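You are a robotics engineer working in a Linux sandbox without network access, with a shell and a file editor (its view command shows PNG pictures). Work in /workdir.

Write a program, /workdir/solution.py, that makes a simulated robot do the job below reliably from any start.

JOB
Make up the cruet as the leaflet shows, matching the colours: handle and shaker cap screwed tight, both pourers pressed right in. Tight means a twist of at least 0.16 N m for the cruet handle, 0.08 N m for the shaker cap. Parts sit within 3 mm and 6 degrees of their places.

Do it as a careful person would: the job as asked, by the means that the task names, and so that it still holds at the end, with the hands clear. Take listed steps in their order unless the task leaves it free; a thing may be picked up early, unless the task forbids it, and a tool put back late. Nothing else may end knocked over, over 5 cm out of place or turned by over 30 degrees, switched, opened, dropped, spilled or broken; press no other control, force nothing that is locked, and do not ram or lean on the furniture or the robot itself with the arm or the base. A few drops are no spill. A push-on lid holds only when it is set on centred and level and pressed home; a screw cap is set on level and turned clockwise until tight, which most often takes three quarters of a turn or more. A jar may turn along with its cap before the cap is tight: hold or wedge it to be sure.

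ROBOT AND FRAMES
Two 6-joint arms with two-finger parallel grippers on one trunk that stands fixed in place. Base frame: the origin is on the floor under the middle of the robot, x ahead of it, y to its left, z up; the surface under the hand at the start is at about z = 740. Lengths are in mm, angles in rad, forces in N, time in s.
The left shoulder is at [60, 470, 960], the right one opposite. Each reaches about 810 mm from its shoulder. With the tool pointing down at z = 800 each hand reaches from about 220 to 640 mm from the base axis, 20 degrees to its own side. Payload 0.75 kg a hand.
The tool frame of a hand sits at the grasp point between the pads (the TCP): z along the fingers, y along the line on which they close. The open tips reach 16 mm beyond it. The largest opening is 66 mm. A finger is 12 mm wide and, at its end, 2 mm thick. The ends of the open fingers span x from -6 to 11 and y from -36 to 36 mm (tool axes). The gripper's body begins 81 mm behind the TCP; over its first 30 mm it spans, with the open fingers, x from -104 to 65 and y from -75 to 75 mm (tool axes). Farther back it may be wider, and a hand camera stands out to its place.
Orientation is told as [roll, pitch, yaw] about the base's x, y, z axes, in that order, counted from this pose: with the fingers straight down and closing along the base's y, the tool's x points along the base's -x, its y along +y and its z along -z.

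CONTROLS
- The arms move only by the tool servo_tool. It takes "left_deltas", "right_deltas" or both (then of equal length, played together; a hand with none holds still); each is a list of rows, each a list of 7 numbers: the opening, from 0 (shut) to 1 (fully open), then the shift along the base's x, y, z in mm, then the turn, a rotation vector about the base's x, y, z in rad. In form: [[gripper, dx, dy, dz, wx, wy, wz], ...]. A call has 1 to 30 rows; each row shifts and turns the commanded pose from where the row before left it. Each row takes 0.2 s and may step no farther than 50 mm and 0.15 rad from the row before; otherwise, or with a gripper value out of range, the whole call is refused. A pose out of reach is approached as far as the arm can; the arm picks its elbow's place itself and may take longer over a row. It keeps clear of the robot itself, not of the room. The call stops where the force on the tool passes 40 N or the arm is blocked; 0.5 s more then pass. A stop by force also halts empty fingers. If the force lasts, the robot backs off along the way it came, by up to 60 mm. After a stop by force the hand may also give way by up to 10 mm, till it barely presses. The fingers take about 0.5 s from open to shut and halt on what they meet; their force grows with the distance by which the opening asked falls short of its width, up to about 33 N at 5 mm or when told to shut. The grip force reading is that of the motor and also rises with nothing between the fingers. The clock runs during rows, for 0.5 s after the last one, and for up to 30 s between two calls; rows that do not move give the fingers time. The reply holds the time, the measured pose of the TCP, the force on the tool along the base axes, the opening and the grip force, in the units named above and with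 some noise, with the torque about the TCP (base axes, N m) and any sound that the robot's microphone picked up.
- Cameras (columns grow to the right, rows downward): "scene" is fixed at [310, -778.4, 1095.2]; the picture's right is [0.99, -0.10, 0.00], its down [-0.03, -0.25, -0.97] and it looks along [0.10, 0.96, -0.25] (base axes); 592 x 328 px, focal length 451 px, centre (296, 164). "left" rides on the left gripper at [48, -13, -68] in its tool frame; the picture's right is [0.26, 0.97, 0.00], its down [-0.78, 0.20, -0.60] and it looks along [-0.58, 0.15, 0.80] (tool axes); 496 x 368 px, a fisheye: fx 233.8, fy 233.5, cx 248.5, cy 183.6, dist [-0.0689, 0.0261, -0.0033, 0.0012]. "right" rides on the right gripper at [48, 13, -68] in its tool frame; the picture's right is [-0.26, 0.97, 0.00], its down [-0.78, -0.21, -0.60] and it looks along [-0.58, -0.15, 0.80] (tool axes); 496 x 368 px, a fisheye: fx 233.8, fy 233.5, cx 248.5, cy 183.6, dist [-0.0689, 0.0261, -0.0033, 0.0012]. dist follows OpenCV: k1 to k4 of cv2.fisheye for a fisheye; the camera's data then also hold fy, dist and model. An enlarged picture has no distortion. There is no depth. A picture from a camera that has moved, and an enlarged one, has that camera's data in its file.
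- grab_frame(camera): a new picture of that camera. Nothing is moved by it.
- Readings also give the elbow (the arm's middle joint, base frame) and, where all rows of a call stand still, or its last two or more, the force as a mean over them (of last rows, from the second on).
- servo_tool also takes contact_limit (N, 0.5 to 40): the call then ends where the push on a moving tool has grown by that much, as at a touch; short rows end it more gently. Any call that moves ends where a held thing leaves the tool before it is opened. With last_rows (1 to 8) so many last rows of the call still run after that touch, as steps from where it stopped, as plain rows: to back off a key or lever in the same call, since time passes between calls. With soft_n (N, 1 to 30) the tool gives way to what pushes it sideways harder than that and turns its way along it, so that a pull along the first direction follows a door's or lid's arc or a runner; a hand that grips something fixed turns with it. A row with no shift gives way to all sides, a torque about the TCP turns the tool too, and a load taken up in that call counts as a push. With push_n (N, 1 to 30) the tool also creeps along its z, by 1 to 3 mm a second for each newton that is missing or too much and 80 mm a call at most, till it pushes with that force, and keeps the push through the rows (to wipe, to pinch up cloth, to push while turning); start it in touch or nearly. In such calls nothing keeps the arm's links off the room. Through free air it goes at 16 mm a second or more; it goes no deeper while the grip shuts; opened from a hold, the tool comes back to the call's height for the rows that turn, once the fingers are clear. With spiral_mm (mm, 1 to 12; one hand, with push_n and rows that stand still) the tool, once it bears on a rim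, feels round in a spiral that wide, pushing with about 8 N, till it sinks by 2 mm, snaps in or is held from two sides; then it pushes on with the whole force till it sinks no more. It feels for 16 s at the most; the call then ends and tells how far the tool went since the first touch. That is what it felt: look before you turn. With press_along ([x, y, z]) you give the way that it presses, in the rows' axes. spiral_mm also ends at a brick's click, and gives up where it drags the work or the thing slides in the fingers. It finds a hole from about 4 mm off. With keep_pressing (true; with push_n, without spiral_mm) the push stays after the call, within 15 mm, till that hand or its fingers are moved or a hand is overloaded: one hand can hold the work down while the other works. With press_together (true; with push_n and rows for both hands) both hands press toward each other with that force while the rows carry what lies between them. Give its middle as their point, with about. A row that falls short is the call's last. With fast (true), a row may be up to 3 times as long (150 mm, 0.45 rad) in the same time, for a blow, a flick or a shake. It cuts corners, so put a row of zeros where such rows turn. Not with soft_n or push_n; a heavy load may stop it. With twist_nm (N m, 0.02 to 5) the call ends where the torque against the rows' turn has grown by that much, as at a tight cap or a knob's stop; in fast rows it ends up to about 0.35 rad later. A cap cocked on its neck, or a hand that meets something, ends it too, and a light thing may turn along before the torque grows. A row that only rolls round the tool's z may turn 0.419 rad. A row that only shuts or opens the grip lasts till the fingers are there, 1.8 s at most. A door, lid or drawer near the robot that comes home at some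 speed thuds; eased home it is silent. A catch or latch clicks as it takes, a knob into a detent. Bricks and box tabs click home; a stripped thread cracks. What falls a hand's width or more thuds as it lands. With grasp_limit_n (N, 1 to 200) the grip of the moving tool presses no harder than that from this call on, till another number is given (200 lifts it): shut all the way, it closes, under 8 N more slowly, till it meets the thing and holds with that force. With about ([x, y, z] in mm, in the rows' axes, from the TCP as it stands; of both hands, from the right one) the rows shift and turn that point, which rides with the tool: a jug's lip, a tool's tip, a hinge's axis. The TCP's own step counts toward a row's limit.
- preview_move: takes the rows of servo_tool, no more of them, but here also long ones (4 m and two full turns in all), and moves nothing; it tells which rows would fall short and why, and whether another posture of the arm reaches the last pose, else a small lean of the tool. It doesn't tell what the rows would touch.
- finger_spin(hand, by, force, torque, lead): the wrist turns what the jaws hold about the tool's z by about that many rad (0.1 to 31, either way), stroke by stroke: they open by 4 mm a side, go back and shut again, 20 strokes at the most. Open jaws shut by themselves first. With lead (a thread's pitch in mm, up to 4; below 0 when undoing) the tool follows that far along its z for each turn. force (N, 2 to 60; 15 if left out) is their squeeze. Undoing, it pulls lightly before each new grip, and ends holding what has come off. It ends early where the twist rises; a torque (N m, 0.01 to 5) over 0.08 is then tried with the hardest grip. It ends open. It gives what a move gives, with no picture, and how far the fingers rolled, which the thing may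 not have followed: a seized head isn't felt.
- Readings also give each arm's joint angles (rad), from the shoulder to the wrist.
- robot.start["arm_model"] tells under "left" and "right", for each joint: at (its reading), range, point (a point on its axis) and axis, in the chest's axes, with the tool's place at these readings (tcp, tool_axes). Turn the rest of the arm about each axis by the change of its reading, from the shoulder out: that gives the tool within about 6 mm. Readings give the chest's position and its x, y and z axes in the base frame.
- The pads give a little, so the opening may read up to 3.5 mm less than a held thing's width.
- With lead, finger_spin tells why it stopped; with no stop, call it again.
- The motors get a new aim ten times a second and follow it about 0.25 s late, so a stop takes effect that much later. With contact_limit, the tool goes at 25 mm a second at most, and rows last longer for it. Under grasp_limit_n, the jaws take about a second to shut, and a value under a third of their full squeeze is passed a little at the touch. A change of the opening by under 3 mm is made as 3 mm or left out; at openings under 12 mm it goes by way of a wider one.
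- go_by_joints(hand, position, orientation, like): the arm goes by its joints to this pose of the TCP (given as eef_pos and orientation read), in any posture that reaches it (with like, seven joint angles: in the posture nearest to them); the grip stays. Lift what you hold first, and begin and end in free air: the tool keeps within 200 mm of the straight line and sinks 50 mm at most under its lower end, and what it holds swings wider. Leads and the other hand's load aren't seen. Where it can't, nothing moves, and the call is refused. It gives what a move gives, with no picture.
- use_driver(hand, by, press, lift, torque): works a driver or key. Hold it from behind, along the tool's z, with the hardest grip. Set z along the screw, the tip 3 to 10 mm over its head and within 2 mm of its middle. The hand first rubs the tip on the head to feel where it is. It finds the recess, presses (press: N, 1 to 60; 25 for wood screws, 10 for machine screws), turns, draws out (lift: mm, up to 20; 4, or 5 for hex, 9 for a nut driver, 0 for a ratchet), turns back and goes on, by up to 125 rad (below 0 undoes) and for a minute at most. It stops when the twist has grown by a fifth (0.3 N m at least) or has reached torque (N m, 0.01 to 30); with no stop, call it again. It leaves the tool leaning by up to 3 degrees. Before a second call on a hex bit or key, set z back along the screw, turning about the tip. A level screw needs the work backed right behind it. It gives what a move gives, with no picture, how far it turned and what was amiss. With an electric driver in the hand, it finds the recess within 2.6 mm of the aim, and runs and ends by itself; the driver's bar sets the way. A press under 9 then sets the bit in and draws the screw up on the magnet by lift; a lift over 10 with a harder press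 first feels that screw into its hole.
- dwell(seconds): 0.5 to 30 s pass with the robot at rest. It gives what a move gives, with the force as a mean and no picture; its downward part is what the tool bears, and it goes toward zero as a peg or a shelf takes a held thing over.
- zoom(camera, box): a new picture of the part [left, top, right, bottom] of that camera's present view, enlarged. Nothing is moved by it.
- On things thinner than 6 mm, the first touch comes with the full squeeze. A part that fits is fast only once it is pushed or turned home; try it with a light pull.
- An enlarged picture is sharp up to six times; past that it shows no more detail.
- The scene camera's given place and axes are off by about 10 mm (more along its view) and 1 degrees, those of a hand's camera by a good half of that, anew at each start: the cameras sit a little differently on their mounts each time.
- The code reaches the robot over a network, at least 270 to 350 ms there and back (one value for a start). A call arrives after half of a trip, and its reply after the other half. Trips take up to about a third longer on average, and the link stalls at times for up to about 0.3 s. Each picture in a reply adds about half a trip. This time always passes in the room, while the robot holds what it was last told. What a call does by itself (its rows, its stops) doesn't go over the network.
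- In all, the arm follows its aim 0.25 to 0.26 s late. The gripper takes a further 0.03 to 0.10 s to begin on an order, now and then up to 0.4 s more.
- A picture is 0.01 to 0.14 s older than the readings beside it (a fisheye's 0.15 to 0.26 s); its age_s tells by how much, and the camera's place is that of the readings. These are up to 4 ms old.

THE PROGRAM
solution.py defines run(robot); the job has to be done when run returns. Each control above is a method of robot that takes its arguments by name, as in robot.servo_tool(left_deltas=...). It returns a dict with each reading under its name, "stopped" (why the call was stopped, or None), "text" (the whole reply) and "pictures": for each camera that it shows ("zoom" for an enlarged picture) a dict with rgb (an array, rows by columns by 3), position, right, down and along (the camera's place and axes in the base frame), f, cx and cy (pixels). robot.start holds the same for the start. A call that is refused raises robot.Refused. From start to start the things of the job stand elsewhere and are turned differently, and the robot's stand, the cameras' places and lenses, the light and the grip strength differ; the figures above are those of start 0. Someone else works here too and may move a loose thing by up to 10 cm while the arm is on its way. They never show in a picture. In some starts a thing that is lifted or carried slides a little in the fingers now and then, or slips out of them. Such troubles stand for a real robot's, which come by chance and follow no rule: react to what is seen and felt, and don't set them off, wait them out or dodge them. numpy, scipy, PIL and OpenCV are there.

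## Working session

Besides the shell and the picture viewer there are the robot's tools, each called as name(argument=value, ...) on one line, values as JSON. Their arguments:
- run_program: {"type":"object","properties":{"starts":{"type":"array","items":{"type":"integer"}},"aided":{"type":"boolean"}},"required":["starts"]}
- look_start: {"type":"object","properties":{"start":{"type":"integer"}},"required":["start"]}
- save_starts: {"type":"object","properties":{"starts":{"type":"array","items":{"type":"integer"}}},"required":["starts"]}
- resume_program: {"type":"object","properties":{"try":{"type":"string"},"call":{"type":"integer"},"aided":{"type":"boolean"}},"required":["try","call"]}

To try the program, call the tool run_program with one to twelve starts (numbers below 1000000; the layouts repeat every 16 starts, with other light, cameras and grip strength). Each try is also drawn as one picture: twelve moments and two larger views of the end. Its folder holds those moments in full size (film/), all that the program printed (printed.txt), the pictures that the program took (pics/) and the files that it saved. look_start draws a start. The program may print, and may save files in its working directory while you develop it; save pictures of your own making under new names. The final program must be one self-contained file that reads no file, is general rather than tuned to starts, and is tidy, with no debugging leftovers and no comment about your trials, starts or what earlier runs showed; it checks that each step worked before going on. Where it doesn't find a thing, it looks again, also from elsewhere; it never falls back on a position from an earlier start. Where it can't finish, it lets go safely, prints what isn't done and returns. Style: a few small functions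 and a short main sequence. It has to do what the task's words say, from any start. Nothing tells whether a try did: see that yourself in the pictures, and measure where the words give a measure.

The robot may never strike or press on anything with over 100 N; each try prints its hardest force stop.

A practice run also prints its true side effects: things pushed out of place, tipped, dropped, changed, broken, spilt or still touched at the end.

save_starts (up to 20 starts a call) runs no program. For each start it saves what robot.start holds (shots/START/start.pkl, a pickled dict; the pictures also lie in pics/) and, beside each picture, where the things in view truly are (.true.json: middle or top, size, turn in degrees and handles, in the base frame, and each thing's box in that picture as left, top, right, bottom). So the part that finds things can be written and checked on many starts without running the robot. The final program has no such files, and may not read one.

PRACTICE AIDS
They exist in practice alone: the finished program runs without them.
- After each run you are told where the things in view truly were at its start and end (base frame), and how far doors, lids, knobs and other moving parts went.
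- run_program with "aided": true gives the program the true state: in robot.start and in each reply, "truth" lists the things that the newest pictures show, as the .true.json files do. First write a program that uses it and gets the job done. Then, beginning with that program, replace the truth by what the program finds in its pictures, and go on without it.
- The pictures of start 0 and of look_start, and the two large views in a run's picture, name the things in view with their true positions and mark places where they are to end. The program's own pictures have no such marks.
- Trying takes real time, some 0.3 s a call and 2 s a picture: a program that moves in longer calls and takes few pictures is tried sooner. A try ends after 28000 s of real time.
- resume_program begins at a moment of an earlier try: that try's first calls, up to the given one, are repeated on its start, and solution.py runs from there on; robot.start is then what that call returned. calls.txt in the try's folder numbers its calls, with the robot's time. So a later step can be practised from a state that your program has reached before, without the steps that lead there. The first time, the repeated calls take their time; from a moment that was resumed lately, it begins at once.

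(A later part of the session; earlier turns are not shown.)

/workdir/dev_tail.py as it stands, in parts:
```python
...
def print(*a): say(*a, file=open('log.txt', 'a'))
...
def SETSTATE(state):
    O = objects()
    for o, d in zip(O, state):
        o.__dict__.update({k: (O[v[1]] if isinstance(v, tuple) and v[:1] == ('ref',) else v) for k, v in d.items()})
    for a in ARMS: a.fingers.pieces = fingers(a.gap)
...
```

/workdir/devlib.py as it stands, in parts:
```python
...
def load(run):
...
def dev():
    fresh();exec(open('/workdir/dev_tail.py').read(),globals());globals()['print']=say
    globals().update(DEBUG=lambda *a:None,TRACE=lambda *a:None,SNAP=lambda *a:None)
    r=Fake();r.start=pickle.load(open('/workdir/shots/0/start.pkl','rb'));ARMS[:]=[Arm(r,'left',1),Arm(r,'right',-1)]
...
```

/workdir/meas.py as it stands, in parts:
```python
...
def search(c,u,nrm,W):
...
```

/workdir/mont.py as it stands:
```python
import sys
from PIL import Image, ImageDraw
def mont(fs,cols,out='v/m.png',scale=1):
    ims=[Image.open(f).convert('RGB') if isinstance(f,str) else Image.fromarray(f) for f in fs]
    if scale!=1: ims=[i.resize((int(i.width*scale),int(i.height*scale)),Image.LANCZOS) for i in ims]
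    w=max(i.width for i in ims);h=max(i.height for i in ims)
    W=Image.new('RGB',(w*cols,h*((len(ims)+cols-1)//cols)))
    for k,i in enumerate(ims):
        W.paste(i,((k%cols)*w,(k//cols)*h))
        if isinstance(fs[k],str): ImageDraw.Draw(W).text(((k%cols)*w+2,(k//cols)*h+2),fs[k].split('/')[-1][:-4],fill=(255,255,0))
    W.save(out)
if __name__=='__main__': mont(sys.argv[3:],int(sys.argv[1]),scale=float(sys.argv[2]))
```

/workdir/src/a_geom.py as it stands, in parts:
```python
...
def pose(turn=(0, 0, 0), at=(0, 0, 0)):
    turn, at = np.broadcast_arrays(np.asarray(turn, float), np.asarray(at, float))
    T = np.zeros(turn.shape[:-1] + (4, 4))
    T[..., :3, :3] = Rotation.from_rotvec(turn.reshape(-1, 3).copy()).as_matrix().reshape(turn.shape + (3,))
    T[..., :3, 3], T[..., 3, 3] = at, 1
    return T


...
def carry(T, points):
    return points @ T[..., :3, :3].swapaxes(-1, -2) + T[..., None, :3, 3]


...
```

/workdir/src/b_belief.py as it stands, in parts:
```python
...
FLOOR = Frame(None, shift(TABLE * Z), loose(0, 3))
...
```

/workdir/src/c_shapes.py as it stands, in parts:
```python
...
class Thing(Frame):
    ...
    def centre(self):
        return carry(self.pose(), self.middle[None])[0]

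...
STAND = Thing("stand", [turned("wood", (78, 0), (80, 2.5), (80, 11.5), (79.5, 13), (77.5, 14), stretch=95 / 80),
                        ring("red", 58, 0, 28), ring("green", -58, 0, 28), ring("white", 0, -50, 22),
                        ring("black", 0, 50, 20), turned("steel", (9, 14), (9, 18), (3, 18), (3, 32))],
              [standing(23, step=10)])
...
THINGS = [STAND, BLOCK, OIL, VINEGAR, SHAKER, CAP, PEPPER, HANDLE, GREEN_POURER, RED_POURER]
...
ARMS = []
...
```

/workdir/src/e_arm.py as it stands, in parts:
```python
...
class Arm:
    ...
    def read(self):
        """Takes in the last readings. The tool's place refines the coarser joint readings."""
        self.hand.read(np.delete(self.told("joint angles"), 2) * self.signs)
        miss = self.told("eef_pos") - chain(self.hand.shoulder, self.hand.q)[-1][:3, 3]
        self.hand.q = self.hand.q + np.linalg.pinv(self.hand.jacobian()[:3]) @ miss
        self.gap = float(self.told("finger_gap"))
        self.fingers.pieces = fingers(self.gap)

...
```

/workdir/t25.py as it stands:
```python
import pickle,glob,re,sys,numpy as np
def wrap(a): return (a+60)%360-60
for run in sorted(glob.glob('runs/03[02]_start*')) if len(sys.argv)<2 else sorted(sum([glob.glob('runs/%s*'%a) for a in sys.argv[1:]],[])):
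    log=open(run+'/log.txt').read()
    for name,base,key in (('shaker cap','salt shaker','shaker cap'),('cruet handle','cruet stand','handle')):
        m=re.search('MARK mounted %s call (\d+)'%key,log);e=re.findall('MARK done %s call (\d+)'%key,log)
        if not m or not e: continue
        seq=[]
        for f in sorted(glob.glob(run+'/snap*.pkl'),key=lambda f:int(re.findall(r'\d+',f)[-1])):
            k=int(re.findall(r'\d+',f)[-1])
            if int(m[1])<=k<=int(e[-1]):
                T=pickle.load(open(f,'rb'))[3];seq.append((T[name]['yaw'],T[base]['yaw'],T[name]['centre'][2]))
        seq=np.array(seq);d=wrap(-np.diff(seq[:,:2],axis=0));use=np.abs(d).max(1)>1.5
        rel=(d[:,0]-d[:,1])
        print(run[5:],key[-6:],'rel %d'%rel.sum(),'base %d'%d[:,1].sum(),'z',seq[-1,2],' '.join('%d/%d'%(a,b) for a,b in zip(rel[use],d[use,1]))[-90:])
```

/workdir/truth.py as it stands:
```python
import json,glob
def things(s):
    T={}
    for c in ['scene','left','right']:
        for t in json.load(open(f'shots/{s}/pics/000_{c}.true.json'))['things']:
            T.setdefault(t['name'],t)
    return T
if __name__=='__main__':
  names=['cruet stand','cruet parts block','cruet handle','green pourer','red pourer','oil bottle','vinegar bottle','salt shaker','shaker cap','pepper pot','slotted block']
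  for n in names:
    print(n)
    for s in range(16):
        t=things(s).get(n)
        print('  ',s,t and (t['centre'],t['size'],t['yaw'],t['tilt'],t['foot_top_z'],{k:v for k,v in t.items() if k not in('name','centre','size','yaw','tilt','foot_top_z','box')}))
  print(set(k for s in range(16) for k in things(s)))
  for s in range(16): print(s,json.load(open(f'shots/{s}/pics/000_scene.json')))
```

run_program(starts=[69,70,73,75,65,66,67,68,72,79,76,78], aided=true)

```text
start 69: the program ran to its end; ended at 1640 s after 917 calls; force stops 0; side effects: none; picture: runs/037_start69/film.png
truly, at the start (base frame, mm): cruet stand middle [398.0, 75.0, 756.0], turned -90.0 degrees; oil bottle middle [553.0, 236.0, 793.0], turned -75.0 degrees; vinegar bottle middle [259.0, -110.0, 793.0], turned 12.0 degrees; salt shaker middle [444.0, 262.0, 767.0], turned -128.0 degrees; pepper pot middle [398.0, -200.0, 769.0], turned -91.0 degrees; cruet handle middle [561.0, 85.0, 826.0], turned 87.0 degrees; green pourer middle [564.0, 144.0, 779.0], turned -93.0 degrees; red pourer middle [499.0, -102.0, 751.0], turned -110.0 degrees; shaker cap middle [339.0, 243.0, 747.0], turned 79.0 degrees; burner bar middle [533.0, -208.0, 775.0], turned -90.0 degrees; burner bar middle [533.0, -242.0, 775.0], turned -90.0 degrees; slotted block middle [533.0, -242.0, 751.0], turned -90.0 degrees; burner bar middle [533.0, -276.0, 775.0], turned -90.0 degrees; cruet parts block middle [561.0, 85.0, 751.0], turned -93.0 degrees; thumb nut middle [648.0, -225.0, 747.0], turned 90.0 degrees; thumb nut middle [648.0, -285.0, 747.0], turned 90.0 degrees
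truly, at the end (base frame, mm): cruet stand middle [390.0, 81.0, 756.0], turned -90.0 degrees; oil bottle middle [388.0, 139.0, 807.0], turned -157.0 degrees; vinegar bottle middle [390.0, 24.0, 807.0], turned 84.0 degrees; salt shaker middle [339.0, 80.0, 781.0], turned 162.0 degrees; pepper pot middle [439.0, 82.0, 783.0], turned 68.0 degrees; cruet handle middle [390.0, 81.0, 839.0], turned 3.0 degrees; green pourer middle [388.0, 140.0, 876.0], turned 179.0 degrees; red pourer middle [390.0, 24.0, 876.0], turned -92.0 degrees; shaker cap middle [339.0, 80.0, 808.0], turned -31.0 degrees; burner bar middle [533.0, -276.0, 775.0], turned -90.0 degrees; burner bar middle [533.0, -242.0, 775.0], turned -90.0 degrees; burner frame middle [555.0, -450.0, 794.0], turned -90.0 degrees; burner bar middle [533.0, -208.0, 775.0], turned -90.0 degrees; slotted block middle [533.0, -242.0, 751.0], turned -90.0 degrees
left: [] calls 917
real 2330 cpu 138

start 70: the program ran to its end; ended at 1921 s after 1045 calls; force stops 0; side effects: none; picture: runs/037_start70/film.png
truly, at the start (base frame, mm): cruet stand middle [448.0, 75.0, 756.0], turned -90.0 degrees; oil bottle middle [490.0, 249.0, 793.0], turned -106.0 degrees; vinegar bottle middle [497.0, -157.0, 793.0], turned -104.0 degrees; salt shaker middle [396.0, 248.0, 767.0], turned 116.0 degrees; pepper pot middle [294.0, -75.0, 769.0], turned -142.0 degrees; cruet handle middle [593.0, 75.0, 826.0], turned 90.0 degrees; green pourer middle [615.0, 206.0, 751.0], turned -133.0 degrees; red pourer middle [559.0, 0.0, 751.0], turned 21.0 degrees; shaker cap middle [285.0, 97.0, 747.0], turned 95.0 degrees; burner bar middle [583.0, -208.0, 775.0], turned -90.0 degrees; cruet parts block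 middle [593.0, 75.0, 751.0], turned -90.0 degrees; burner bar middle [583.0, -242.0, 775.0], turned -90.0 degrees; burner bar middle [583.0, -276.0, 775.0], turned -90.0 degrees; slotted block middle [583.0, -242.0, 751.0], turned -90.0 degrees
truly, at the end (base frame, mm): cruet stand middle [441.0, 82.0, 756.0], turned -93.0 degrees; oil bottle middle [443.0, 140.0, 807.0], turned 157.0 degrees; vinegar bottle middle [440.0, 24.0, 807.0], turned -47.0 degrees; salt shaker middle [391.0, 83.0, 781.0], turned 51.0 degrees; pepper pot middle [491.0, 80.0, 783.0], turned -124.0 degrees; cruet handle middle [441.0, 82.0, 839.0], turned 15.0 degrees; green pourer middle [443.0, 140.0, 876.0], turned 19.0 degrees; red pourer middle [440.0, 24.0, 876.0], turned -157.0 degrees; shaker cap middle [391.0, 83.0, 808.0], turned -148.0 degrees; burner bar middle [583.0, -276.0, 775.0], turned -90.0 degrees; burner bar middle [583.0, -242.0, 775.0], turned -90.0 degrees; burner frame middle [605.0, -450.0, 794.0], turned -90.0 degrees
! 488 missed the red pourer
! 536 missed the red pourer
left: [] calls 1045
real 2695 cpu 220

start 73: the program ran to its end; ended at 2094 s after 1226 calls; force stops 1, the hardest at 40 N; side effects: none; picture: runs/037_start73/film.png
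truly, at the start (base frame, mm): cruet stand middle [384.0, -18.0, 756.0], turned -91.0 degrees; oil bottle middle [527.0, 146.0, 793.0], turned -176.0 degrees; vinegar bottle middle [423.0, -179.0, 793.0], turned 30.0 degrees; salt shaker middle [415.0, 164.0, 767.0], turned -164.0 degrees; pepper pot middle [347.0, -271.0, 769.0], turned 121.0 degrees; cruet handle middle [554.0, -15.0, 826.0], turned 87.0 degrees; green pourer middle [496.0, 49.0, 751.0], turned -21.0 degrees; red pourer middle [509.0, -207.0, 751.0], turned 141.0 degrees; shaker cap middle [245.0, 193.0, 747.0], turned 10.0 degrees; burner bar middle [533.0, -308.0, 775.0], turned -90.0 degrees; burner bar middle [533.0, -342.0, 775.0], turned -90.0 degrees; burner bar middle [533.0, -376.0, 775.0], turned -90.0 degrees; slotted block middle [533.0, -342.0, 751.0], turned -90.0 degrees; cruet parts block middle [554.0, -15.0, 751.0], turned -93.0 degrees; thumb nut middle [648.0, -325.0, 747.0], turned 90.0 degrees; thumb nut middle [648.0, -385.0, 747.0], turned 90.0 degrees
truly, at the end (base frame, mm): cruet stand middle [383.0, -25.0, 756.0], turned -91.0 degrees; oil bottle middle [384.0, 34.0, 807.0], turned 91.0 degrees; vinegar bottle middle [382.0, -83.0, 807.0], turned 102.0 degrees; salt shaker middle [334.0, -24.0, 781.0], turned -28.0 degrees; pepper pot middle [434.0, -26.0, 783.0], turned -179.0 degrees; cruet handle middle [383.0, -25.0, 839.0], turned 55.0 degrees; green pourer middle [384.0, 34.0, 876.0], turned 105.0 degrees; red pourer middle [382.0, -83.0, 876.0], turned -83.0 degrees; shaker cap middle [334.0, -24.0, 808.0], turned 177.0 degrees; burner bar middle [533.0, -376.0, 775.0], turned -90.0 degrees; burner bar middle [533.0, -342.0, 775.0], turned -90.0 degrees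; burner bar middle [533.0, -308.0, 775.0], turned -90.0 degrees; slotted block middle [533.0, -342.0, 751.0], turned -90.0 degrees; burner frame middle [555.0, -550.0, 794.0], turned -90.0 degrees
! 238 the pepper pot isn't where it was
! 640 the red pourer isn't right home
! 765 the red pourer isn't right home
left: [] calls 1226
real 2902 cpu 178

start 75: the program ran to its end; ended at 1826 s after 1008 calls; force stops 0; side effects: none; picture: runs/037_start75/film.png
truly, at the start (base frame, mm): cruet stand middle [388.0, 79.0, 756.0], turned -102.0 degrees; oil bottle middle [437.0, 235.0, 793.0], turned -162.0 degrees; vinegar bottle middle [404.0, -212.0, 793.0], turned -38.0 degrees; salt shaker middle [251.0, 166.0, 767.0], turned 6.0 degrees; pepper pot middle [361.0, -71.0, 769.0], turned 76.0 degrees; cruet handle middle [563.0, 54.0, 826.0], turned 81.0 degrees; green pourer middle [572.0, 114.0, 779.0], turned -99.0 degrees; red pourer middle [548.0, -106.0, 751.0], turned 13.0 degrees; shaker cap middle [272.0, 244.0, 747.0], turned 71.0 degrees; burner bar middle [533.0, -208.0, 775.0], turned -90.0 degrees; burner bar middle [533.0, -242.0, 775.0], turned -90.0 degrees; burner bar middle [533.0, -276.0, 775.0], turned -90.0 degrees; slotted block middle [533.0, -242.0, 751.0], turned -90.0 degrees; cruet parts block middle [563.0, 54.0, 751.0], turned -99.0 degrees; thumb nut middle [648.0, -225.0, 747.0], turned 90.0 degrees; cruet leaflet middle [714.0, 17.0, 873.0], turned -90.0 degrees
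truly, at the end (base frame, mm): cruet stand middle [377.0, 83.0, 756.0], turned -105.0 degrees; oil bottle middle [392.0, 139.0, 807.0], turned 97.0 degrees; vinegar bottle middle [362.0, 26.0, 807.0], turned 30.0 degrees; salt shaker middle [329.0, 95.0, 781.0], turned 155.0 degrees; pepper pot middle [426.0, 69.0, 783.0], turned -39.0 degrees; cruet handle middle [377.0, 83.0, 839.0], turned -3.0 degrees; green pourer middle [392.0, 139.0, 876.0], turned 160.0 degrees; red pourer middle [362.0, 26.0, 876.0], turned 167.0 degrees; shaker cap middle [329.0, 95.0, 808.0], turned 40.0 degrees; burner bar middle [533.0, -276.0, 775.0], turned -90.0 degrees; burner bar middle [533.0, -242.0, 775.0], turned -90.0 degrees; burner frame middle [555.0, -450.0, 794.0], turned -90.0 degrees; burner bar middle [533.0, -208.0, 775.0], turned -90.0 degrees; slotted block middle [533.0, -242.0, 751.0], turned -90.0 degrees
left: [] calls 1008
real 2697 cpu 185

start 65: the program ran to its end; ended at 1669 s after 946 calls; force stops 0; side effects: none; picture: runs/037_start65/film.png
truly, at the start (base frame, mm): cruet stand middle [351.0, 85.0, 756.0], turned -97.0 degrees; oil bottle middle [481.0, 235.0, 793.0], turned 90.0 degrees; vinegar bottle middle [412.0, -128.0, 793.0], turned -18.0 degrees; salt shaker middle [402.0, 271.0, 767.0], turned -80.0 degrees; pepper pot middle [539.0, -120.0, 769.0], turned 74.0 degrees; cruet handle middle [543.0, 75.0, 826.0], turned 90.0 degrees; green pourer middle [565.0, 216.0, 751.0], turned -118.0 degrees; red pourer middle [485.0, 76.0, 751.0], turned 164.0 degrees; shaker cap middle [277.0, 248.0, 747.0], turned 85.0 degrees; cruet parts block middle [543.0, 75.0, 751.0], turned -90.0 degrees; burner bar middle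 [533.0, -208.0, 775.0], turned -90.0 degrees; burner bar middle [533.0, -242.0, 775.0], turned -90.0 degrees; burner bar middle [533.0, -276.0, 775.0], turned -90.0 degrees; slotted block middle [533.0, -242.0, 751.0], turned -90.0 degrees; cruet leaflet middle [725.0, 83.0, 873.0], turned -86.0 degrees; thumb nut middle [648.0, -225.0, 747.0], turned 90.0 degrees
truly, at the end (base frame, mm): cruet stand middle [346.0, 90.0, 756.0], turned -97.0 degrees; oil bottle middle [353.0, 147.0, 807.0], turned -5.0 degrees; vinegar bottle middle [339.0, 33.0, 807.0], turned 51.0 degrees; salt shaker middle [297.0, 96.0, 781.0], turned 147.0 degrees; pepper pot middle [397.0, 84.0, 783.0], turned -162.0 degrees; cruet handle middle [346.0, 90.0, 839.0], turned -7.0 degrees; green pourer middle [353.0, 147.0, 876.0], turned 75.0 degrees; red pourer middle [339.0, 33.0, 876.0], turned 179.0 degrees; shaker cap middle [297.0, 96.0, 808.0], turned 108.0 degrees; burner bar middle [533.0, -276.0, 775.0], turned -90.0 degrees; burner bar middle [533.0, -242.0, 775.0], turned -90.0 degrees; burner frame middle [555.0, -450.0, 794.0], turned -90.0 degrees; burner bar middle [533.0, -208.0, 775.0], turned -90.0 degrees; slotted block middle [533.0, -242.0, 751.0], turned -90.0 degrees
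left: [] calls 946
real 2371 cpu 143

start 66: the program ran to its end; ended at 3188 s after 1335 calls; force stops 0; side effects: cr oil broken; picture: runs/037_start66/film.png
truly, at the start (base frame, mm): cruet stand middle [373.0, 19.0, 756.0], turned -99.0 degrees; oil bottle middle [460.0, 195.0, 793.0], turned 83.0 degrees; vinegar bottle middle [307.0, -189.0, 793.0], turned 62.0 degrees; salt shaker middle [372.0, 241.0, 767.0], turned -154.0 degrees; pepper pot middle [382.0, -170.0, 769.0], turned 7.0 degrees; cruet handle middle [558.0, 65.0, 826.0], turned 74.0 degrees; green pourer middle [579.0, 179.0, 751.0], turned -9.0 degrees; red pourer middle [498.0, -165.0, 751.0], turned -101.0 degrees; shaker cap middle [250.0, 173.0, 747.0], turned 80.0 degrees; burner bar middle [533.0, -258.0, 775.0], turned -90.0 degrees; burner bar middle [533.0, -292.0, 775.0], turned -90.0 degrees; slotted block middle [533.0, -292.0, 751.0], turned -90.0 degrees; burner bar middle [533.0, -326.0, 775.0], turned -90.0 degrees; cruet parts block middle [558.0, 65.0, 751.0], turned -106.0 degrees; thumb nut middle [648.0, -275.0, 747.0], turned 90.0 degrees; thumb nut middle [648.0, -335.0, 747.0], turned 90.0 degrees
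truly, at the end (base frame, mm): cruet stand middle [369.0, 27.0, 756.0], turned -120.0 degrees; vinegar bottle middle [307.0, -189.0, 793.0], turned 62.0 degrees; salt shaker middle [372.0, 241.0, 767.0], turned -154.0 degrees; pepper pot middle [413.0, 2.0, 783.0], turned -56.0 degrees; cruet handle middle [369.0, 27.0, 839.0], turned -37.0 degrees; green pourer middle [579.0, 179.0, 751.0], turned -9.0 degrees; red pourer middle [498.0, -165.0, 751.0], turned -101.0 degrees; shaker cap middle [250.0, 173.0, 747.0], turned 80.0 degrees; burner bar middle [533.0, -326.0, 775.0], turned -90.0 degrees; burner bar middle [533.0, -292.0, 775.0], turned -90.0 degrees; burner bar middle [533.0, -258.0, 775.0], turned -90.0 degrees; slotted block middle [533.0, -292.0, 751.0], turned -90.0 degrees; burner frame middle [555.0, -500.0, 794.0], turned -90.0 degrees
! 244 the handle isn't right home
! 368 the oil bottle slipped out of the fingers
! 434 the oil bottle isn't where it was
! 525 can't find the oil bottle
! 613 the oil bottle isn't where it was
! 676 the oil bottle isn't where it was
! 740 the oil bottle isn't where it was
! 830 can't find the oil bottle
! 891 the oil bottle isn't where it was
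! 980 can't find the oil bottle
! 1070 can't find the oil bottle
! 1158 can't find the oil bottle
! 1247 can't find the oil bottle
! 1335 can't find the oil bottle
left: ['oil bottle', 'vinegar bottle', 'green pourer', 'red pourer', 'salt shaker', 'shaker cap'] calls 1335
real 3886 cpu 466

start 67: the program ran to its end; ended at 2040 s after 1105 calls; force stops 0; side effects: none; picture: runs/037_start67/film.png
truly, at the start (base frame, mm): cruet stand middle [353.0, 10.0, 756.0], turned -84.0 degrees; oil bottle middle [408.0, 198.0, 793.0], turned 103.0 degrees; vinegar bottle middle [501.0, -148.0, 793.0], turned 77.0 degrees; salt shaker middle [329.0, 230.0, 767.0], turned 165.0 degrees; pepper pot middle [482.0, -66.0, 769.0], turned 33.0 degrees; cruet handle middle [522.0, 74.0, 826.0], turned 103.0 degrees; green pourer middle [525.0, 176.0, 751.0], turned 95.0 degrees; red pourer middle [554.0, -79.0, 751.0], turned 84.0 degrees; shaker cap middle [261.0, 159.0, 747.0], turned -176.0 degrees; cruet parts block middle [522.0, 74.0, 751.0], turned -77.0 degrees; burner bar middle [533.0, -258.0, 775.0], turned -90.0 degrees; burner bar middle [533.0, -292.0, 775.0], turned -90.0 degrees; burner bar middle [533.0, -326.0, 775.0], turned -90.0 degrees; slotted block middle [533.0, -292.0, 751.0], turned -90.0 degrees; cruet leaflet middle [720.0, 18.0, 873.0], turned -85.0 degrees; thumb nut middle [648.0, -275.0, 747.0], turned 90.0 degrees
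truly, at the end (base frame, mm): cruet stand middle [345.0, 21.0, 756.0], turned -83.0 degrees; oil bottle middle [337.0, 78.0, 807.0], turned 33.0 degrees; vinegar bottle middle [351.0, -38.0, 807.0], turned 170.0 degrees; salt shaker middle [295.0, 14.0, 781.0], turned -57.0 degrees; pepper pot middle [394.0, 26.0, 783.0], turned 149.0 degrees; cruet handle middle [345.0, 21.0, 839.0], turned 49.0 degrees; green pourer middle [337.0, 78.0, 876.0], turned 6.0 degrees; red pourer middle [352.0, -38.0, 876.0], turned -92.0 degrees; shaker cap middle [295.0, 14.0, 808.0], turned -13.0 degrees; burner bar middle [533.0, -326.0, 775.0], turned -90.0 degrees; burner bar middle [533.0, -292.0, 775.0], turned -90.0 degrees; burner bar middle [533.0, -258.0, 775.0], turned -90.0 degrees; slotted block middle [533.0, -292.0, 751.0], turned -90.0 degrees; burner frame middle [555.0, -500.0, 794.0], turned -90.0 degrees
! 288 the oil bottle slipped out of the fingers
! 434 missed the green pourer
! 735 the salt shaker slipped out of the fingers
left: [] calls 1105
real 2845 cpu 231

start 68: the program ran to its end; ended at 3472 s after 1422 calls; force stops 0; side effects: cr oil broken; picture: runs/037_start68/film.png
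truly, at the start (base frame, mm): cruet stand middle [440.0, 23.0, 756.0], turned -87.0 degrees; oil bottle middle [488.0, 221.0, 793.0], turned -74.0 degrees; vinegar bottle middle [481.0, -196.0, 793.0], turned -173.0 degrees; salt shaker middle [314.0, 85.0, 767.0], turned -75.0 degrees; pepper pot middle [395.0, -189.0, 769.0], turned -67.0 degrees; cruet handle middle [542.0, 76.0, 753.0], turned -87.0 degrees; green pourer middle [613.0, 145.0, 751.0], turned -145.0 degrees; red pourer middle [622.0, -95.0, 751.0], turned -82.0 degrees; shaker cap middle [333.0, 186.0, 747.0], turned 107.0 degrees; burner bar middle [583.0, -258.0, 775.0], turned -90.0 degrees; burner bar middle [583.0, -292.0, 775.0], turned -90.0 degrees; burner bar middle [583.0, -326.0, 775.0], turned -90.0 degrees; slotted block middle [583.0, -292.0, 751.0], turned -90.0 degrees; cruet parts block middle [599.0, 1.0, 751.0], turned -91.0 degrees
truly, at the end (base frame, mm): cruet stand middle [430.0, 40.0, 756.0], turned -87.0 degrees; vinegar bottle middle [481.0, -196.0, 793.0], turned -173.0 degrees; salt shaker middle [314.0, 85.0, 767.0], turned -75.0 degrees; pepper pot middle [481.0, 43.0, 783.0], turned 85.0 degrees; cruet handle middle [430.0, 40.0, 839.0], turned 115.0 degrees; green pourer middle [613.0, 145.0, 751.0], turned -145.0 degrees; red pourer middle [622.0, -95.0, 751.0], turned -82.0 degrees; shaker cap middle [333.0, 186.0, 747.0], turned 107.0 degrees; burner bar middle [583.0, -326.0, 775.0], turned -90.0 degrees; burner bar middle [583.0, -292.0, 775.0], turned -90.0 degrees; burner bar middle [583.0, -258.0, 775.0], turned -90.0 degrees
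! 47 the handle slipped out of the fingers
! 448 the oil bottle slipped out of the fingers
! 536 the oil bottle isn't where it was
! 568 the oil bottle isn't where it was
! 656 can't find the oil bottle
! 746 the oil bottle isn't where it was
! 808 the oil bottle isn't where it was
! 896 can't find the oil bottle
! 984 can't find the oil bottle
! 1071 can't find the oil bottle
! 1160 can't find the oil bottle
! 1249 can't find the oil bottle
! 1334 can't find the oil bottle
! 1422 can't find the oil bottle
left: ['oil bottle', 'vinegar bottle', 'green pourer', 'red pourer', 'salt shaker', 'shaker cap'] calls 1422
real 4554 cpu 603

start 72: the program ran to its end; ended at 1821 s after 1070 calls; force stops 0; side effects: none; picture: runs/037_start72/film.png
truly, at the start (base frame, mm): cruet stand middle [457.0, 21.0, 756.0], turned -89.0 degrees; oil bottle middle [572.0, 222.0, 793.0], turned 94.0 degrees; vinegar bottle middle [511.0, -160.0, 793.0], turned 31.0 degrees; salt shaker middle [325.0, 50.0, 767.0], turned -113.0 degrees; pepper pot middle [316.0, -73.0, 769.0], turned -155.0 degrees; cruet handle middle [595.0, 27.0, 826.0], turned 91.0 degrees; green pourer middle [593.0, 87.0, 779.0], turned -89.0 degrees; red pourer middle [596.0, -33.0, 779.0], turned -89.0 degrees; shaker cap middle [343.0, 164.0, 747.0], turned 170.0 degrees; cruet parts block middle [595.0, 27.0, 751.0], turned -89.0 degrees; burner bar middle [583.0, -258.0, 775.0], turned -90.0 degrees; burner bar middle [583.0, -292.0, 775.0], turned -90.0 degrees; burner bar middle [583.0, -326.0, 775.0], turned -90.0 degrees; slotted block middle [583.0, -292.0, 751.0], turned -90.0 degrees
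truly, at the end (base frame, mm): cruet stand middle [438.0, 50.0, 756.0], turned -96.0 degrees; oil bottle middle [443.0, 109.0, 807.0], turned -29.0 degrees; vinegar bottle middle [431.0, -8.0, 807.0], turned 101.0 degrees; salt shaker middle [388.0, 55.0, 781.0], turned 44.0 degrees; pepper pot middle [488.0, 45.0, 783.0], turned -165.0 degrees; cruet handle middle [438.0, 50.0, 839.0], turned 40.0 degrees; green pourer middle [443.0, 109.0, 876.0], turned -179.0 degrees; red pourer middle [431.0, -8.0, 876.0], turned -100.0 degrees; shaker cap middle [388.0, 55.0, 808.0], turned 9.0 degrees; burner bar middle [583.0, -326.0, 775.0], turned -90.0 degrees; burner bar middle [583.0, -292.0, 775.0], turned -90.0 degrees; burner bar middle [583.0, -258.0, 775.0], turned -90.0 degrees; slotted block middle [583.0, -292.0, 751.0], turned -90.0 degrees
left: [] calls 1070
real 2563 cpu 155

start 79: the program ran to its end; ended at 2032 s after 1125 calls; force stops 0; side effects: none; picture: runs/037_start79/film.png
truly, at the start (base frame, mm): cruet stand middle [442.0, 29.0, 756.0], turned -83.0 degrees; oil bottle middle [589.0, 192.0, 793.0], turned -89.0 degrees; vinegar bottle middle [524.0, -178.0, 793.0], turned 1.0 degrees; salt shaker middle [405.0, 178.0, 767.0], turned 177.0 degrees; pepper pot middle [406.0, -181.0, 769.0], turned -30.0 degrees; cruet handle middle [593.0, 22.0, 826.0], turned 96.0 degrees; green pourer middle [509.0, 185.0, 751.0], turned -84.0 degrees; red pourer middle [610.0, -74.0, 751.0], turned -105.0 degrees; shaker cap middle [291.0, 89.0, 747.0], turned 103.0 degrees; cruet parts block middle [593.0, 22.0, 751.0], turned -84.0 degrees; burner bar middle [583.0, -258.0, 775.0], turned -90.0 degrees; burner bar middle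 [583.0, -292.0, 775.0], turned -90.0 degrees; burner bar middle [583.0, -326.0, 775.0], turned -90.0 degrees; slotted block middle [583.0, -292.0, 751.0], turned -90.0 degrees
truly, at the end (base frame, mm): cruet stand middle [428.0, 2.0, 756.0], turned -90.0 degrees; oil bottle middle [428.0, 60.0, 807.0], turned -149.0 degrees; vinegar bottle middle [427.0, -57.0, 807.0], turned 91.0 degrees; salt shaker middle [378.0, 2.0, 781.0], turned 153.0 degrees; pepper pot middle [479.0, 2.0, 783.0], turned 56.0 degrees; cruet handle middle [428.0, 2.0, 839.0], turned 40.0 degrees; green pourer middle [428.0, 60.0, 876.0], turned 76.0 degrees; red pourer middle [427.0, -57.0, 876.0], turned -123.0 degrees; shaker cap middle [378.0, 2.0, 808.0], turned 38.0 degrees; burner bar middle [583.0, -326.0, 775.0], turned -90.0 degrees; burner bar middle [583.0, -292.0, 775.0], turned -90.0 degrees; burner bar middle [583.0, -258.0, 775.0], turned -90.0 degrees
left: [] calls 1125
real 2742 cpu 180

start 76: the program ran to its end; ended at 2090 s after 1116 calls; force stops 0; side effects: none; picture: runs/037_start76/film.png
truly, at the start (base frame, mm): cruet stand middle [367.0, 4.0, 756.0], turned 1.0 degrees; oil bottle middle [567.0, 143.0, 793.0], turned -3.0 degrees; vinegar bottle middle [416.0, -243.0, 793.0], turned 3.0 degrees; salt shaker middle [470.0, 128.0, 767.0], turned -90.0 degrees; pepper pot middle [332.0, -169.0, 769.0], turned 45.0 degrees; cruet handle middle [579.0, -60.0, 826.0], turned 77.0 degrees; green pourer middle [546.0, 70.0, 751.0], turned 68.0 degrees; red pourer middle [401.0, -129.0, 751.0], turned -144.0 degrees; shaker cap middle [261.0, 173.0, 747.0], turned 105.0 degrees; burner bar middle [533.0, -308.0, 775.0], turned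 -90.0 degrees; burner bar middle [533.0, -342.0, 775.0], turned -90.0 degrees; cruet parts block middle [579.0, -60.0, 751.0], turned -103.0 degrees; burner bar middle [533.0, -376.0, 775.0], turned -90.0 degrees; slotted block middle [533.0, -342.0, 751.0], turned -90.0 degrees
truly, at the end (base frame, mm): cruet stand middle [357.0, -17.0, 756.0], turned 5.0 degrees; oil bottle middle [299.0, -21.0, 807.0], turned 35.0 degrees; vinegar bottle middle [413.0, -11.0, 807.0], turned -174.0 degrees; salt shaker middle [362.0, -66.0, 781.0], turned -8.0 degrees; pepper pot middle [352.0, 32.0, 783.0], turned 38.0 degrees; cruet handle middle [357.0, -17.0, 839.0], turned 81.0 degrees; green pourer middle [299.0, -21.0, 876.0], turned 112.0 degrees; red pourer middle [413.0, -11.0, 876.0], turned -81.0 degrees; shaker cap middle [362.0, -66.0, 808.0], turned -5.0 degrees; burner bar middle [533.0, -376.0, 775.0], turned -90.0 degrees; burner bar middle [533.0, -342.0, 775.0], turned -90.0 degrees; burner bar middle [533.0, -308.0, 775.0], turned -90.0 degrees; slotted block middle [533.0, -342.0, 751.0], turned -90.0 degrees
left: [] calls 1116
real 3058 cpu 304

start 78: the program ran to its end; ended at 1879 s after 1051 calls; force stops 1, the hardest at 40 N; side effects: none; picture: runs/037_start78/film.png
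truly, at the start (base frame, mm): cruet stand middle [386.0, 113.0, 756.0], turned -93.0 degrees; oil bottle middle [579.0, 308.0, 793.0], turned -3.0 degrees; vinegar bottle middle [351.0, -137.0, 793.0], turned 83.0 degrees; salt shaker middle [409.0, 318.0, 767.0], turned 36.0 degrees; pepper pot middle [327.0, -28.0, 769.0], turned -145.0 degrees; cruet handle middle [603.0, 83.0, 752.0], turned 176.0 degrees; green pourer middle [535.0, 187.0, 779.0], turned -83.0 degrees; red pourer middle [557.0, -37.0, 751.0], turned -90.0 degrees; shaker cap middle [278.0, 264.0, 747.0], turned 75.0 degrees; cruet parts block middle [543.0, 128.0, 751.0], turned -83.0 degrees; burner bar middle [533.0, -158.0, 775.0], turned -90.0 degrees; burner bar middle [533.0, -192.0, 775.0], turned -90.0 degrees; burner bar middle [533.0, -226.0, 775.0], turned -90.0 degrees; slotted block middle [533.0, -192.0, 751.0], turned -90.0 degrees; thumb nut middle [648.0, -175.0, 747.0], turned 90.0 degrees; cruet leaflet middle [740.0, 68.0, 873.0], turned -92.0 degrees
truly, at the end (base frame, mm): cruet stand middle [382.0, 114.0, 756.0], turned -90.0 degrees; oil bottle middle [381.0, 172.0, 807.0], turned -87.0 degrees; vinegar bottle middle [382.0, 57.0, 807.0], turned 146.0 degrees; salt shaker middle [331.0, 114.0, 781.0], turned -86.0 degrees; pepper pot middle [432.0, 114.0, 783.0], turned 111.0 degrees; cruet handle middle [382.0, 114.0, 839.0], turned 24.0 degrees; green pourer middle [381.0, 172.0, 876.0], turned -164.0 degrees; red pourer middle [382.0, 57.0, 876.0], turned -87.0 degrees; shaker cap middle [331.0, 114.0, 808.0], turned -177.0 degrees; burner frame middle [555.0, -400.0, 794.0], turned -90.0 degrees; burner bar middle [533.0, -226.0, 775.0], turned -90.0 degrees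; burner bar middle [533.0, -192.0, 775.0], turned -90.0 degrees; burner bar middle [533.0, -574.0, 775.0], turned -90.0 degrees; burner bar middle [533.0, -158.0, 775.0], turned -90.0 degrees; slotted block middle [533.0, -192.0, 751.0], turned -90.0 degrees
! 257 the pepper pot isn't where it was
left: [] calls 1051
real 2601 cpu 161
```

```bash
cd /workdir; for s in 66 68 67; do echo == $s; grep -n -B12 -A2 "slipped" runs/037_start$s/log.txt | grep -v "#.*stock" | cut -c1-200; done; grep -l slipped runs/0[23]*/log.txt
```

```text
== 66
207-  route 1.4 2 1 127
208-  look 355 oilbot 0.65
209-  look 357 oilbot 0.76
210-  # at oil bot err [ 0.8  0.2 -0.5] tilt 0.1 0 true 460 195 793 yaw 83
211-  gap 24.1 33.1 [-0.1  0.9  4.9]
212-  off centre -0.8
213-  look 367 oilbot 0.70
214-  # lifted oil bot err [0.8 0.3 0.7] tilt 0.7 0 true 458 197 828 yaw 83
215-  spin 1.0
216-  route 0.9 3 3 105
217-  !! 368 heard: crash
218-  STOP 368 stopped in row 3 (left hand): the held thing left the tool; the commanded pose is now the measured one
219:Trouble: the oil bottle slipped out of the fingers
220-MARK trouble call 368 t 739.8
221-  route 1.3 2 1 114
== 68
36-MARK stock call 32 t 72.0
37- fetch handle 2.25
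38- pick handle left 31 tilt 90.0
39-  route 2.1 3 7 116
40-  look 36 handle 0.72
41-  look 38 handle 0.73
42-  # at handle err [ 0.2 -0.1 -0.1] tilt 87.6 87 true 542 76 753 yaw -87
43-  gap 30.7 22.2 [-3.8  2.8  1.9]
44-  off centre 0.1
45-  STOP 47 stopped in row 4 (left hand): the held thing left the tool; the commanded pose is now the measured one
46:Trouble: the handle slipped out of the fingers
47-MARK trouble call 47 t 117.7
48-  route 1.9 2 1 118
--
243- pick oil bottle left 25 tilt 0.0
244-  route 1.4 2 1 122
245-  look 435 oilbot 0.62 oilbot*3 0.62 oilbot*8 0.62
246-  look 437 oilbot 0.68
247-  # at oil bot err [0.7 0.7 0.3] tilt 0.3 0 true 488 221 793 yaw -74
248-  gap 23.7 21.8 [-4.2  2.4  2.6]
249-  off centre 0.7
250-  look 447 oilbot 0.71
251-  # lifted oil bot err [0.3 0.7 0.3] tilt 0.7 1 true 487 221 830 yaw -74
252-  spin 1.0
253-  route 0.8 3 3 106
254-  STOP 448 stopped in row 9 (left hand): the held thing left the tool; the commanded pose is now the measured one
255:Trouble: the oil bottle slipped out of the fingers
256-MARK trouble call 448 t 898.1
257-  route 1.5 2 1 116
== 67
144-MARK done pepper pot call 272 t 562.7
145-  route 1.8 2 1 118
146-  route 1.9 2 1 119
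147- fetch oil bottle 3.2
148- pick oil bottle left 25 tilt 0.0
149-  route 1.1 2 1 129
150-  look 278 oilbot 0.68
151-  look 280 oilbot 0.64 oilbot*3 0.63 oilbot*8 0.63
152-  # at oil bot err [-1.   1.9  0.3] tilt 0.1 0 true 408 198 793 yaw 103
153-  gap 23.7 23.0 [ 1.9 -1.2  4.9]
154-  off centre 0.1
155-  STOP 288 stopped in row 4 (left hand): the held thing left the tool; the commanded pose is now the measured one
156:Trouble: the oil bottle slipped out of the fingers
157-MARK trouble call 288 t 598.3
158-  route 1.1 2 1 121
--
425- pick salt shaker left 36 tilt -20.0
426-  route 1.2 2 1 129
427-  look 722 saltsh 0.68
428-  look 724 saltsh 0.70
429-  # at salt sh err [-1.   0.6  0.4] tilt 0.3 0 true 329 230 767 yaw 165
430-  gap 34.2 23.1 [ 4.  -0.8  5.6]
431-  off centre 0.3
432-  look 734 saltsh 0.72
433-  # lifted salt sh err [-1.2  0.1  1.1] tilt 0.4 0 true 328 230 805 yaw 165
434-  spin 1.0
435-  route 1.8 4 261 106
436-  STOP 735 stopped in row 6 (left hand): the held thing left the tool; the commanded pose is now the measured one
437:Trouble: the salt shaker slipped out of the fingers
438-MARK trouble call 735 t 1409.8
439-  route 1.1 2 1 130
runs/030_start32/log.txt
runs/030_start35/log.txt
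runs/030_start44/log.txt
runs/030_start45/log.txt
runs/037_start66/log.txt
runs/037_start67/log.txt
runs/037_start68/log.txt
```

View /workdir/runs/037_start66/film.png

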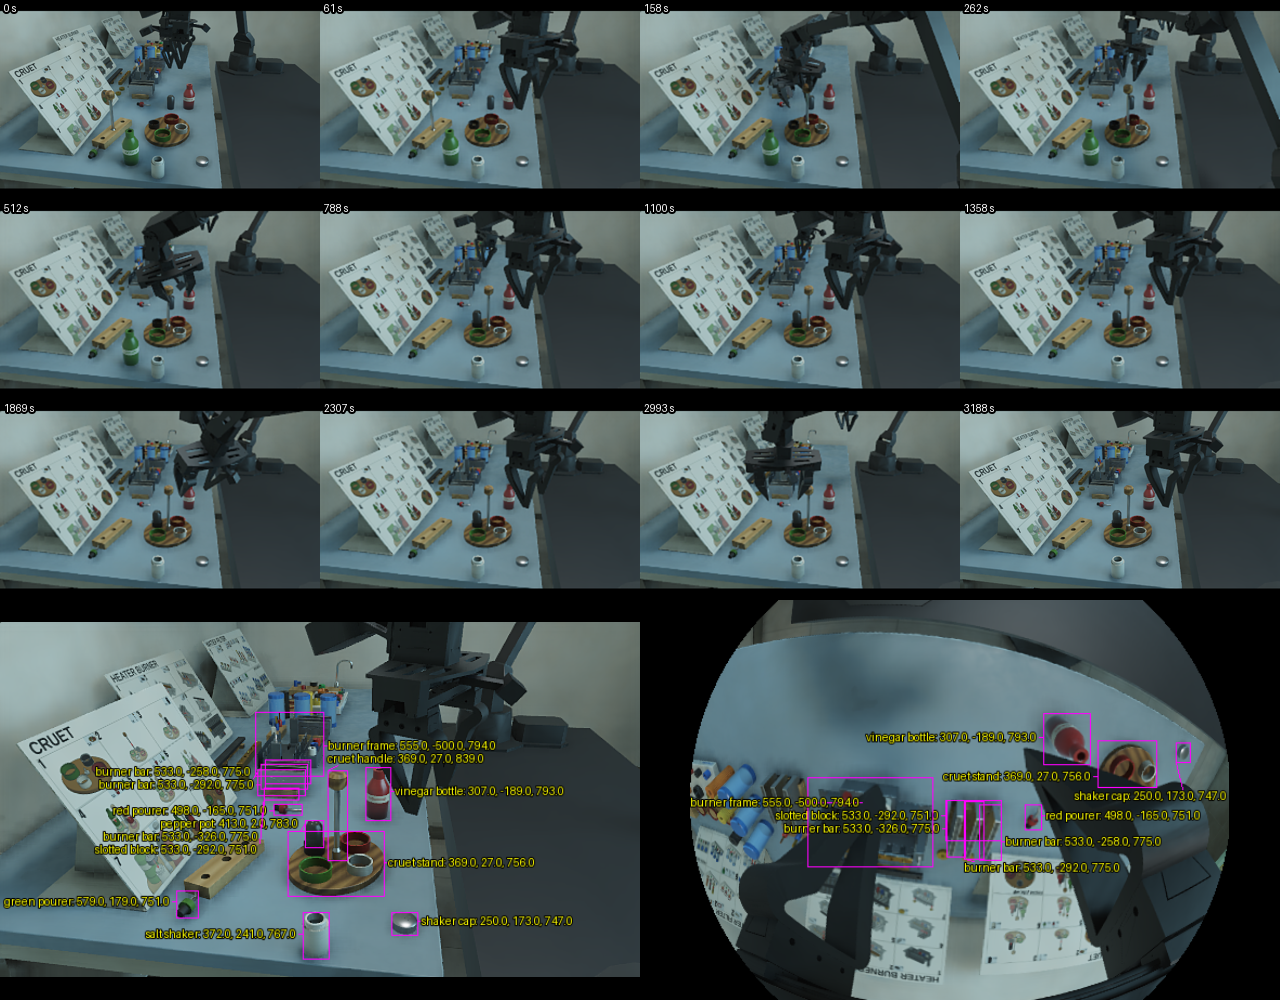

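```bash
cd /workdir && cat > t29.py <<'E'
exec(open('devlib.py').read())
import re
dev()
for run in sorted(glob.glob('runs/030_*')+glob.glob('runs/037_*')):
    log=open(run+'/log.txt').read()
    for m in re.finditer(r'Trouble: the (.*) slipped out of the fingers\nMARK trouble call (\d+)',log):
        k=int(m[2])
        try: SETSTATE(pickle.load(open(run+'/mark%03d.pkl'%k,'rb'))[0])
        except Exception as e: print(run,e);continue
        t=next(t for t in THINGS if t.name==m[1]);arm=next(a for a in ARMS if a.opening==0)
        P=arm.hand.pose()@t.local
        after=re.search(r'# stock %s.*'%t.name[:7],log[m.end():])
        print(run[5:],m[1],k,'foot',(P[:3,3]-FLOOR.pose()[2,3]*Z).round(),'lowest',(carry(P,t.skin)[:,2].min()-FLOOR.pose()[2,3]).round(),'stand',STAND.centre().round(),'|',after and after[0][-45:])
E
python3 t29.py; grep -h "!!" runs/03[07]_*/log.txt | awk '{print $4,$5}' | sort | uniq -c; grep -n -E "^36[6-9]|^44[7-9]" runs/037_start66/calls.txt | cut -c1-600 | head
```

```text
      2 crash 
     32 snap 
      1 thud 
366:366 737.1 s servo_tool
367:367 737.4 s grab_frame
368:368 739.8 s servo_tool
369:369 741.2 s servo_tool
447:447 932.5 s grab_frame
448:448 936.5 s servo_tool
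449:449 936.8 s grab_frameTraceback (most recent call last):
  File "/workdir/t29.py", line 10, in <module>
    t=next(t for t in THINGS if t.name==m[1]);arm=next(a for a in ARMS if a.opening==0)
                                                  ~~~~^^^^^^^^^^^^^^^^^^^^^^^^^^^^^^^^^
StopIteration
```

```bash
cd /workdir && sed -i 's/arm=next(a for a in ARMS if a.opening==0)/arm=next((a for a in ARMS if a.opening==0),None)\n        if not arm: print(run,m[1],k,"no arm");continue/' t29.py && python3 t29.py; for s in 32 35 44 45; do grep -B3 "slipped" runs/030_start$s/log.txt | cut -c1-160; done; python3 t25.py 037 2>/dev/null | cut -c1-170
```

```text
runs/030_start32 handle 45 no arm
runs/030_start35 pepper pot 241 no arm
runs/030_start44 handle 44 no arm
runs/030_start45 oil bottle 355 no arm
runs/030_start45 vinegar bottle 450 no arm
037_start66 oil bottle 368 foot [452. 187.  60.] lowest 59.0 stand [370.  27. 753.] | 4] tilt 0.1 71 true -8496 1300 -59982 yaw 158
037_start67 oil bottle 288 foot [410. 201.  40.] lowest 40.0 stand [351.  21. 754.] | 1.5  0. ] tilt 0.2 0 true 406 204 793 yaw 116
037_start67 salt shaker 735 foot [338. 217.  69.] lowest 68.0 stand [352.  21. 755.] | 2 -0.3] tilt 88.5 90 true 385 233 758 yaw 102
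037_start68 handle 47 foot [546.  -5.  44.] lowest 35.0 stand [440.  22. 752.] | 1.   0.4] tilt 87.3 86 true 544 79 752 yaw -4
037_start68 oil bottle 448 foot [476. 184.  66.] lowest 66.0 stand [430.  39. 754.] | 5 -0.1] tilt 90.7 90 true 564 101 764 yaw -20
  gap 30.4 29.5 [-7.5  6.3  0.1]
  off centre 1.1
  STOP 45 stopped in row 4 (left hand): the held thing left the tool; the commanded pose is now the measured one
Trouble: the handle slipped out of the fingers
  spin 1.0
  route 2321.0
  STOP 241 stopped in row 4 (right hand): the held thing left the tool; the commanded pose is now the measured one
Trouble: the pepper pot slipped out of the fingers
  gap 30.3 32.9 [-9.6 -8.2  1. ]
  off centre 1.1
  STOP 44 stopped in row 4 (right hand): the held thing left the tool; the commanded pose is now the measured one
Trouble: the handle slipped out of the fingers
  spin 1.0
  route 387.0
  STOP 355 stopped in row 3 (left hand): the held thing left the tool; the commanded pose is now the measured one
Trouble: the oil bottle slipped out of the fingers
--
  spin 0.95
  route 436.0
  STOP 450 stopped in row 5 (right hand): the held thing left the tool; the commanded pose is now the measured one
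Trouble: the vinegar bottle slipped out of the fingers
037_start65 er cap rel 538 base 341 z 808.0 41/1 77/2 78/2 80/0 80/-1 76/4 78/2 17/62 1/80 1/49 7/42 2/51 0/47
037_start65 handle rel 1440 base -1 z 839.0 268/0 269/0 269/0 270/0 269/0 90/0 5/-1
037_start66 handle rel 1456 base 20 z 839.0 141/0 269/1 271/-1 269/0 270/0 236/22 0/-2
037_start67 er cap rel 541 base 233 z 808.0 67/2 77/2 79/0 78/1 79/1 77/2 66/13 7/72 1/49 9/39 1/52
037_start67 handle rel 1440 base -2 z 839.0 128/0 268/0 269/0 270/0 270/-1 235/0
037_start68 handle rel 1440 base 1 z 839.0 92/-2 123/-3 130/0 125/4 133/-1 122/0 129/0 131/0 147/1 127/1 145/4 36/-1 0/-2
037_start69 er cap rel 538 base 275 z 808.0 58/1 79/1 79/0 78/1 77/3 77/3 77/3 7/72 0/51 7/42 -1/51 0/47
037_start69 handle rel 1454 base 0 z 839.0 109/0 269/-1 269/0 269/0 268/1 267/1 3/-1
037_start70 er cap rel 541 base 270 z 808.0 59/0 76/3 78/2 79/2 81/-1 79/1 70/9 11/70 7/38 1/50 -1/49 1/47
037_start70 handle rel 1456 base 2 z 839.0 270/1 272/-1 271/0 270/1 271/0 102/1
037_start72 er cap rel 540 base 335 z 808.0 59/1 77/2 81/1 80/0 76/2 83/-1 63/17 11/69 3/48 2/51 5/41 -1/51 1/53
037_start72 handle rel 1454 base 6 z 839.0 79/-1 125/-1 124/-4 110/-2 135/0 104/2 130/-1 128/0 133/0 133/0 130/2 111/10 12/1
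037_start73 er cap rel 541 base 213 z 808.0 59/1 77/3 78/1 78/3 82/-2 66/1 77/2 15/66 8/42 1/40 0/56
037_start73 handle rel 1439 base 2 z 839.0 189/2 188/1 271/0 270/0 270/0 251/1 0/-2
037_start75 er cap rel 540 base 386 z 808.0 40/0 83/-3 79/0 81/0 79/1 78/1 76/4 8/71 2/77 12/39 2/48 0/47 -1/52 1/49
037_start75 handle rel 1440 base 1 z 839.0 269/-1 270/0 269/0 270/0 266/3 91/-1 5/0
037_start76 er cap rel 539 base 298 z 808.0 77/1 79/1 80/2 79/0 77/4 80/1 52/26 5/75 1/50 2/42 6/46 1/50
037_start76 handle rel 1439 base -5 z 839.0 153/-2 156/-3 149/2 156/0 171/0 160/0 191/0 272/0 32/-1 -1/-1
037_start78 er cap rel 539 base 332 z 808.0 40/0 74/4 81/0 74/4 78/3 78/1 78/2 26/54 6/73 0/49 5/47 0/50 -1/45
037_start78 handle rel 1440 base -3 z 839.0 119/0 269/0 268/0 270/0 268/0 245/0 1/-3
037_start79 er cap rel 540 base 221 z 808.0 58/2 81/1 76/3 76/2 80/-2 77/3 71/7 13/66 1/49 1/44 6/46
037_start79 handle rel 1440 base 5 z 839.0 4/3 111/-3 84/5 108/-3 99/-1 116/-2 92/0 107/2 113/0 101/0 99/0 104/-1 98/1 104/0 33/2 7/2
```

```bash
cd /workdir && sed -n '256,420p' runs/037_start68/log.txt | grep -v -E "route|stock (parts|vin|salt|shak|pep|han|green|red)|still (parts|vin|salt|shak|pep|han|green|red)" | cut -c1-200; sed -n '220,262p' runs/037_start66/log.txt | grep -v -E "route" | grep -i oil | cut -c1-200
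```

```text
MARK trouble call 448 t 898.1
  still stand 0.71
find oil bottle [-0.02, 0.2, 0.2, 0.18, 0.2, 0.63]
  # stock oil bot err [ 2.4 -1.5 -0.1] tilt 90.7 90 true 564 101 764 yaw -20
MARK stock call 482 t 972.0
 fetch oil bottle 1.17
 pick oil bottle left 25 tilt -110.0
  look 485 oilbot 0.69
  look 487 oilbot 0.68
  # at oil bot err [ 1.  -0.3 -1.2] tilt 90.3 90 true 564 101 764 yaw -20
  gap 24.4 22.1 [-2.4  2.4  2. ]
  off centre -0.0
  look 496 oilbot 0.76
  # lifted oil bot err [-0.1 -0.3 -0.9] tilt 90.0 90 true 562 102 797 yaw -21
 set aside oil bottle 3.39
  look 514 oilbot 0.90
  # aside oil bot err [ 0.9  2.1 -1. ] tilt 89.7 90 true 497 197 764 yaw -151
 fetch oil bottle 2.89
 pick oil bottle left 25 tilt -30.0
  look 519 oilbot 0.66
  look 521 oilbot 0.61 oilbot*3 0.59 oilbot*8 0.61
  # at oil bot err [ 0.3  0.5 -0.6] tilt 89.9 90 true 497 197 764 yaw -151
  gap 23.9 22.2 [-3.1  1.9  2.9]
  off centre -0.1
  look 530 oilbot 0.56 oilbot*3 0.57 oilbot*8 0.57
  # lifted oil bot err [-0.4 -0.6  0.9] tilt 89.7 90 true 494 197 801 yaw -152
  spin 1.0
  look 536 stand 0.71/0.57 stand*3 0.71/0.56 stand*8 0.71/0.57 oilbot 0.07/0.26 oilbot*3 0.32/0.41 oilbot*8 0.35/0.41
Trouble: the oil bottle isn't where it was
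MARK trouble call 536 t 1131.8
  still stand 0.69
  # stock oil bot err [12.2 -5.8  9.2] tilt 30.2 10 true 260 372 995 yaw -138
MARK stock call 556 t 1182.5
 set aside oil bottle 3.7
  !! 566 heard: crash
  look 568 oilbot 0.07 oilbot*3 0.06 oilbot*8 0.09
Trouble: the oil bottle isn't where it was
MARK trouble call 568 t 1231.0
  still stand 0.72
  still oil bottle 0.08
  still oil bottle 0.09
find oil bottle [-0.02, 0.26, 0.28, 0.22, 0.21, 0.26, 0.21, 0.14, 0.15]
  still stand 0.72
find oil bottle [-0.02, 0.34, 0.2, 0.2, 0.21, 0.31, 0.19, 0.12, 0.22]
find oil bottle [-0.04, 0.23, 0.29, 0.15, 0.22, 0.32, 0.24, 0.25, 0.12]
```

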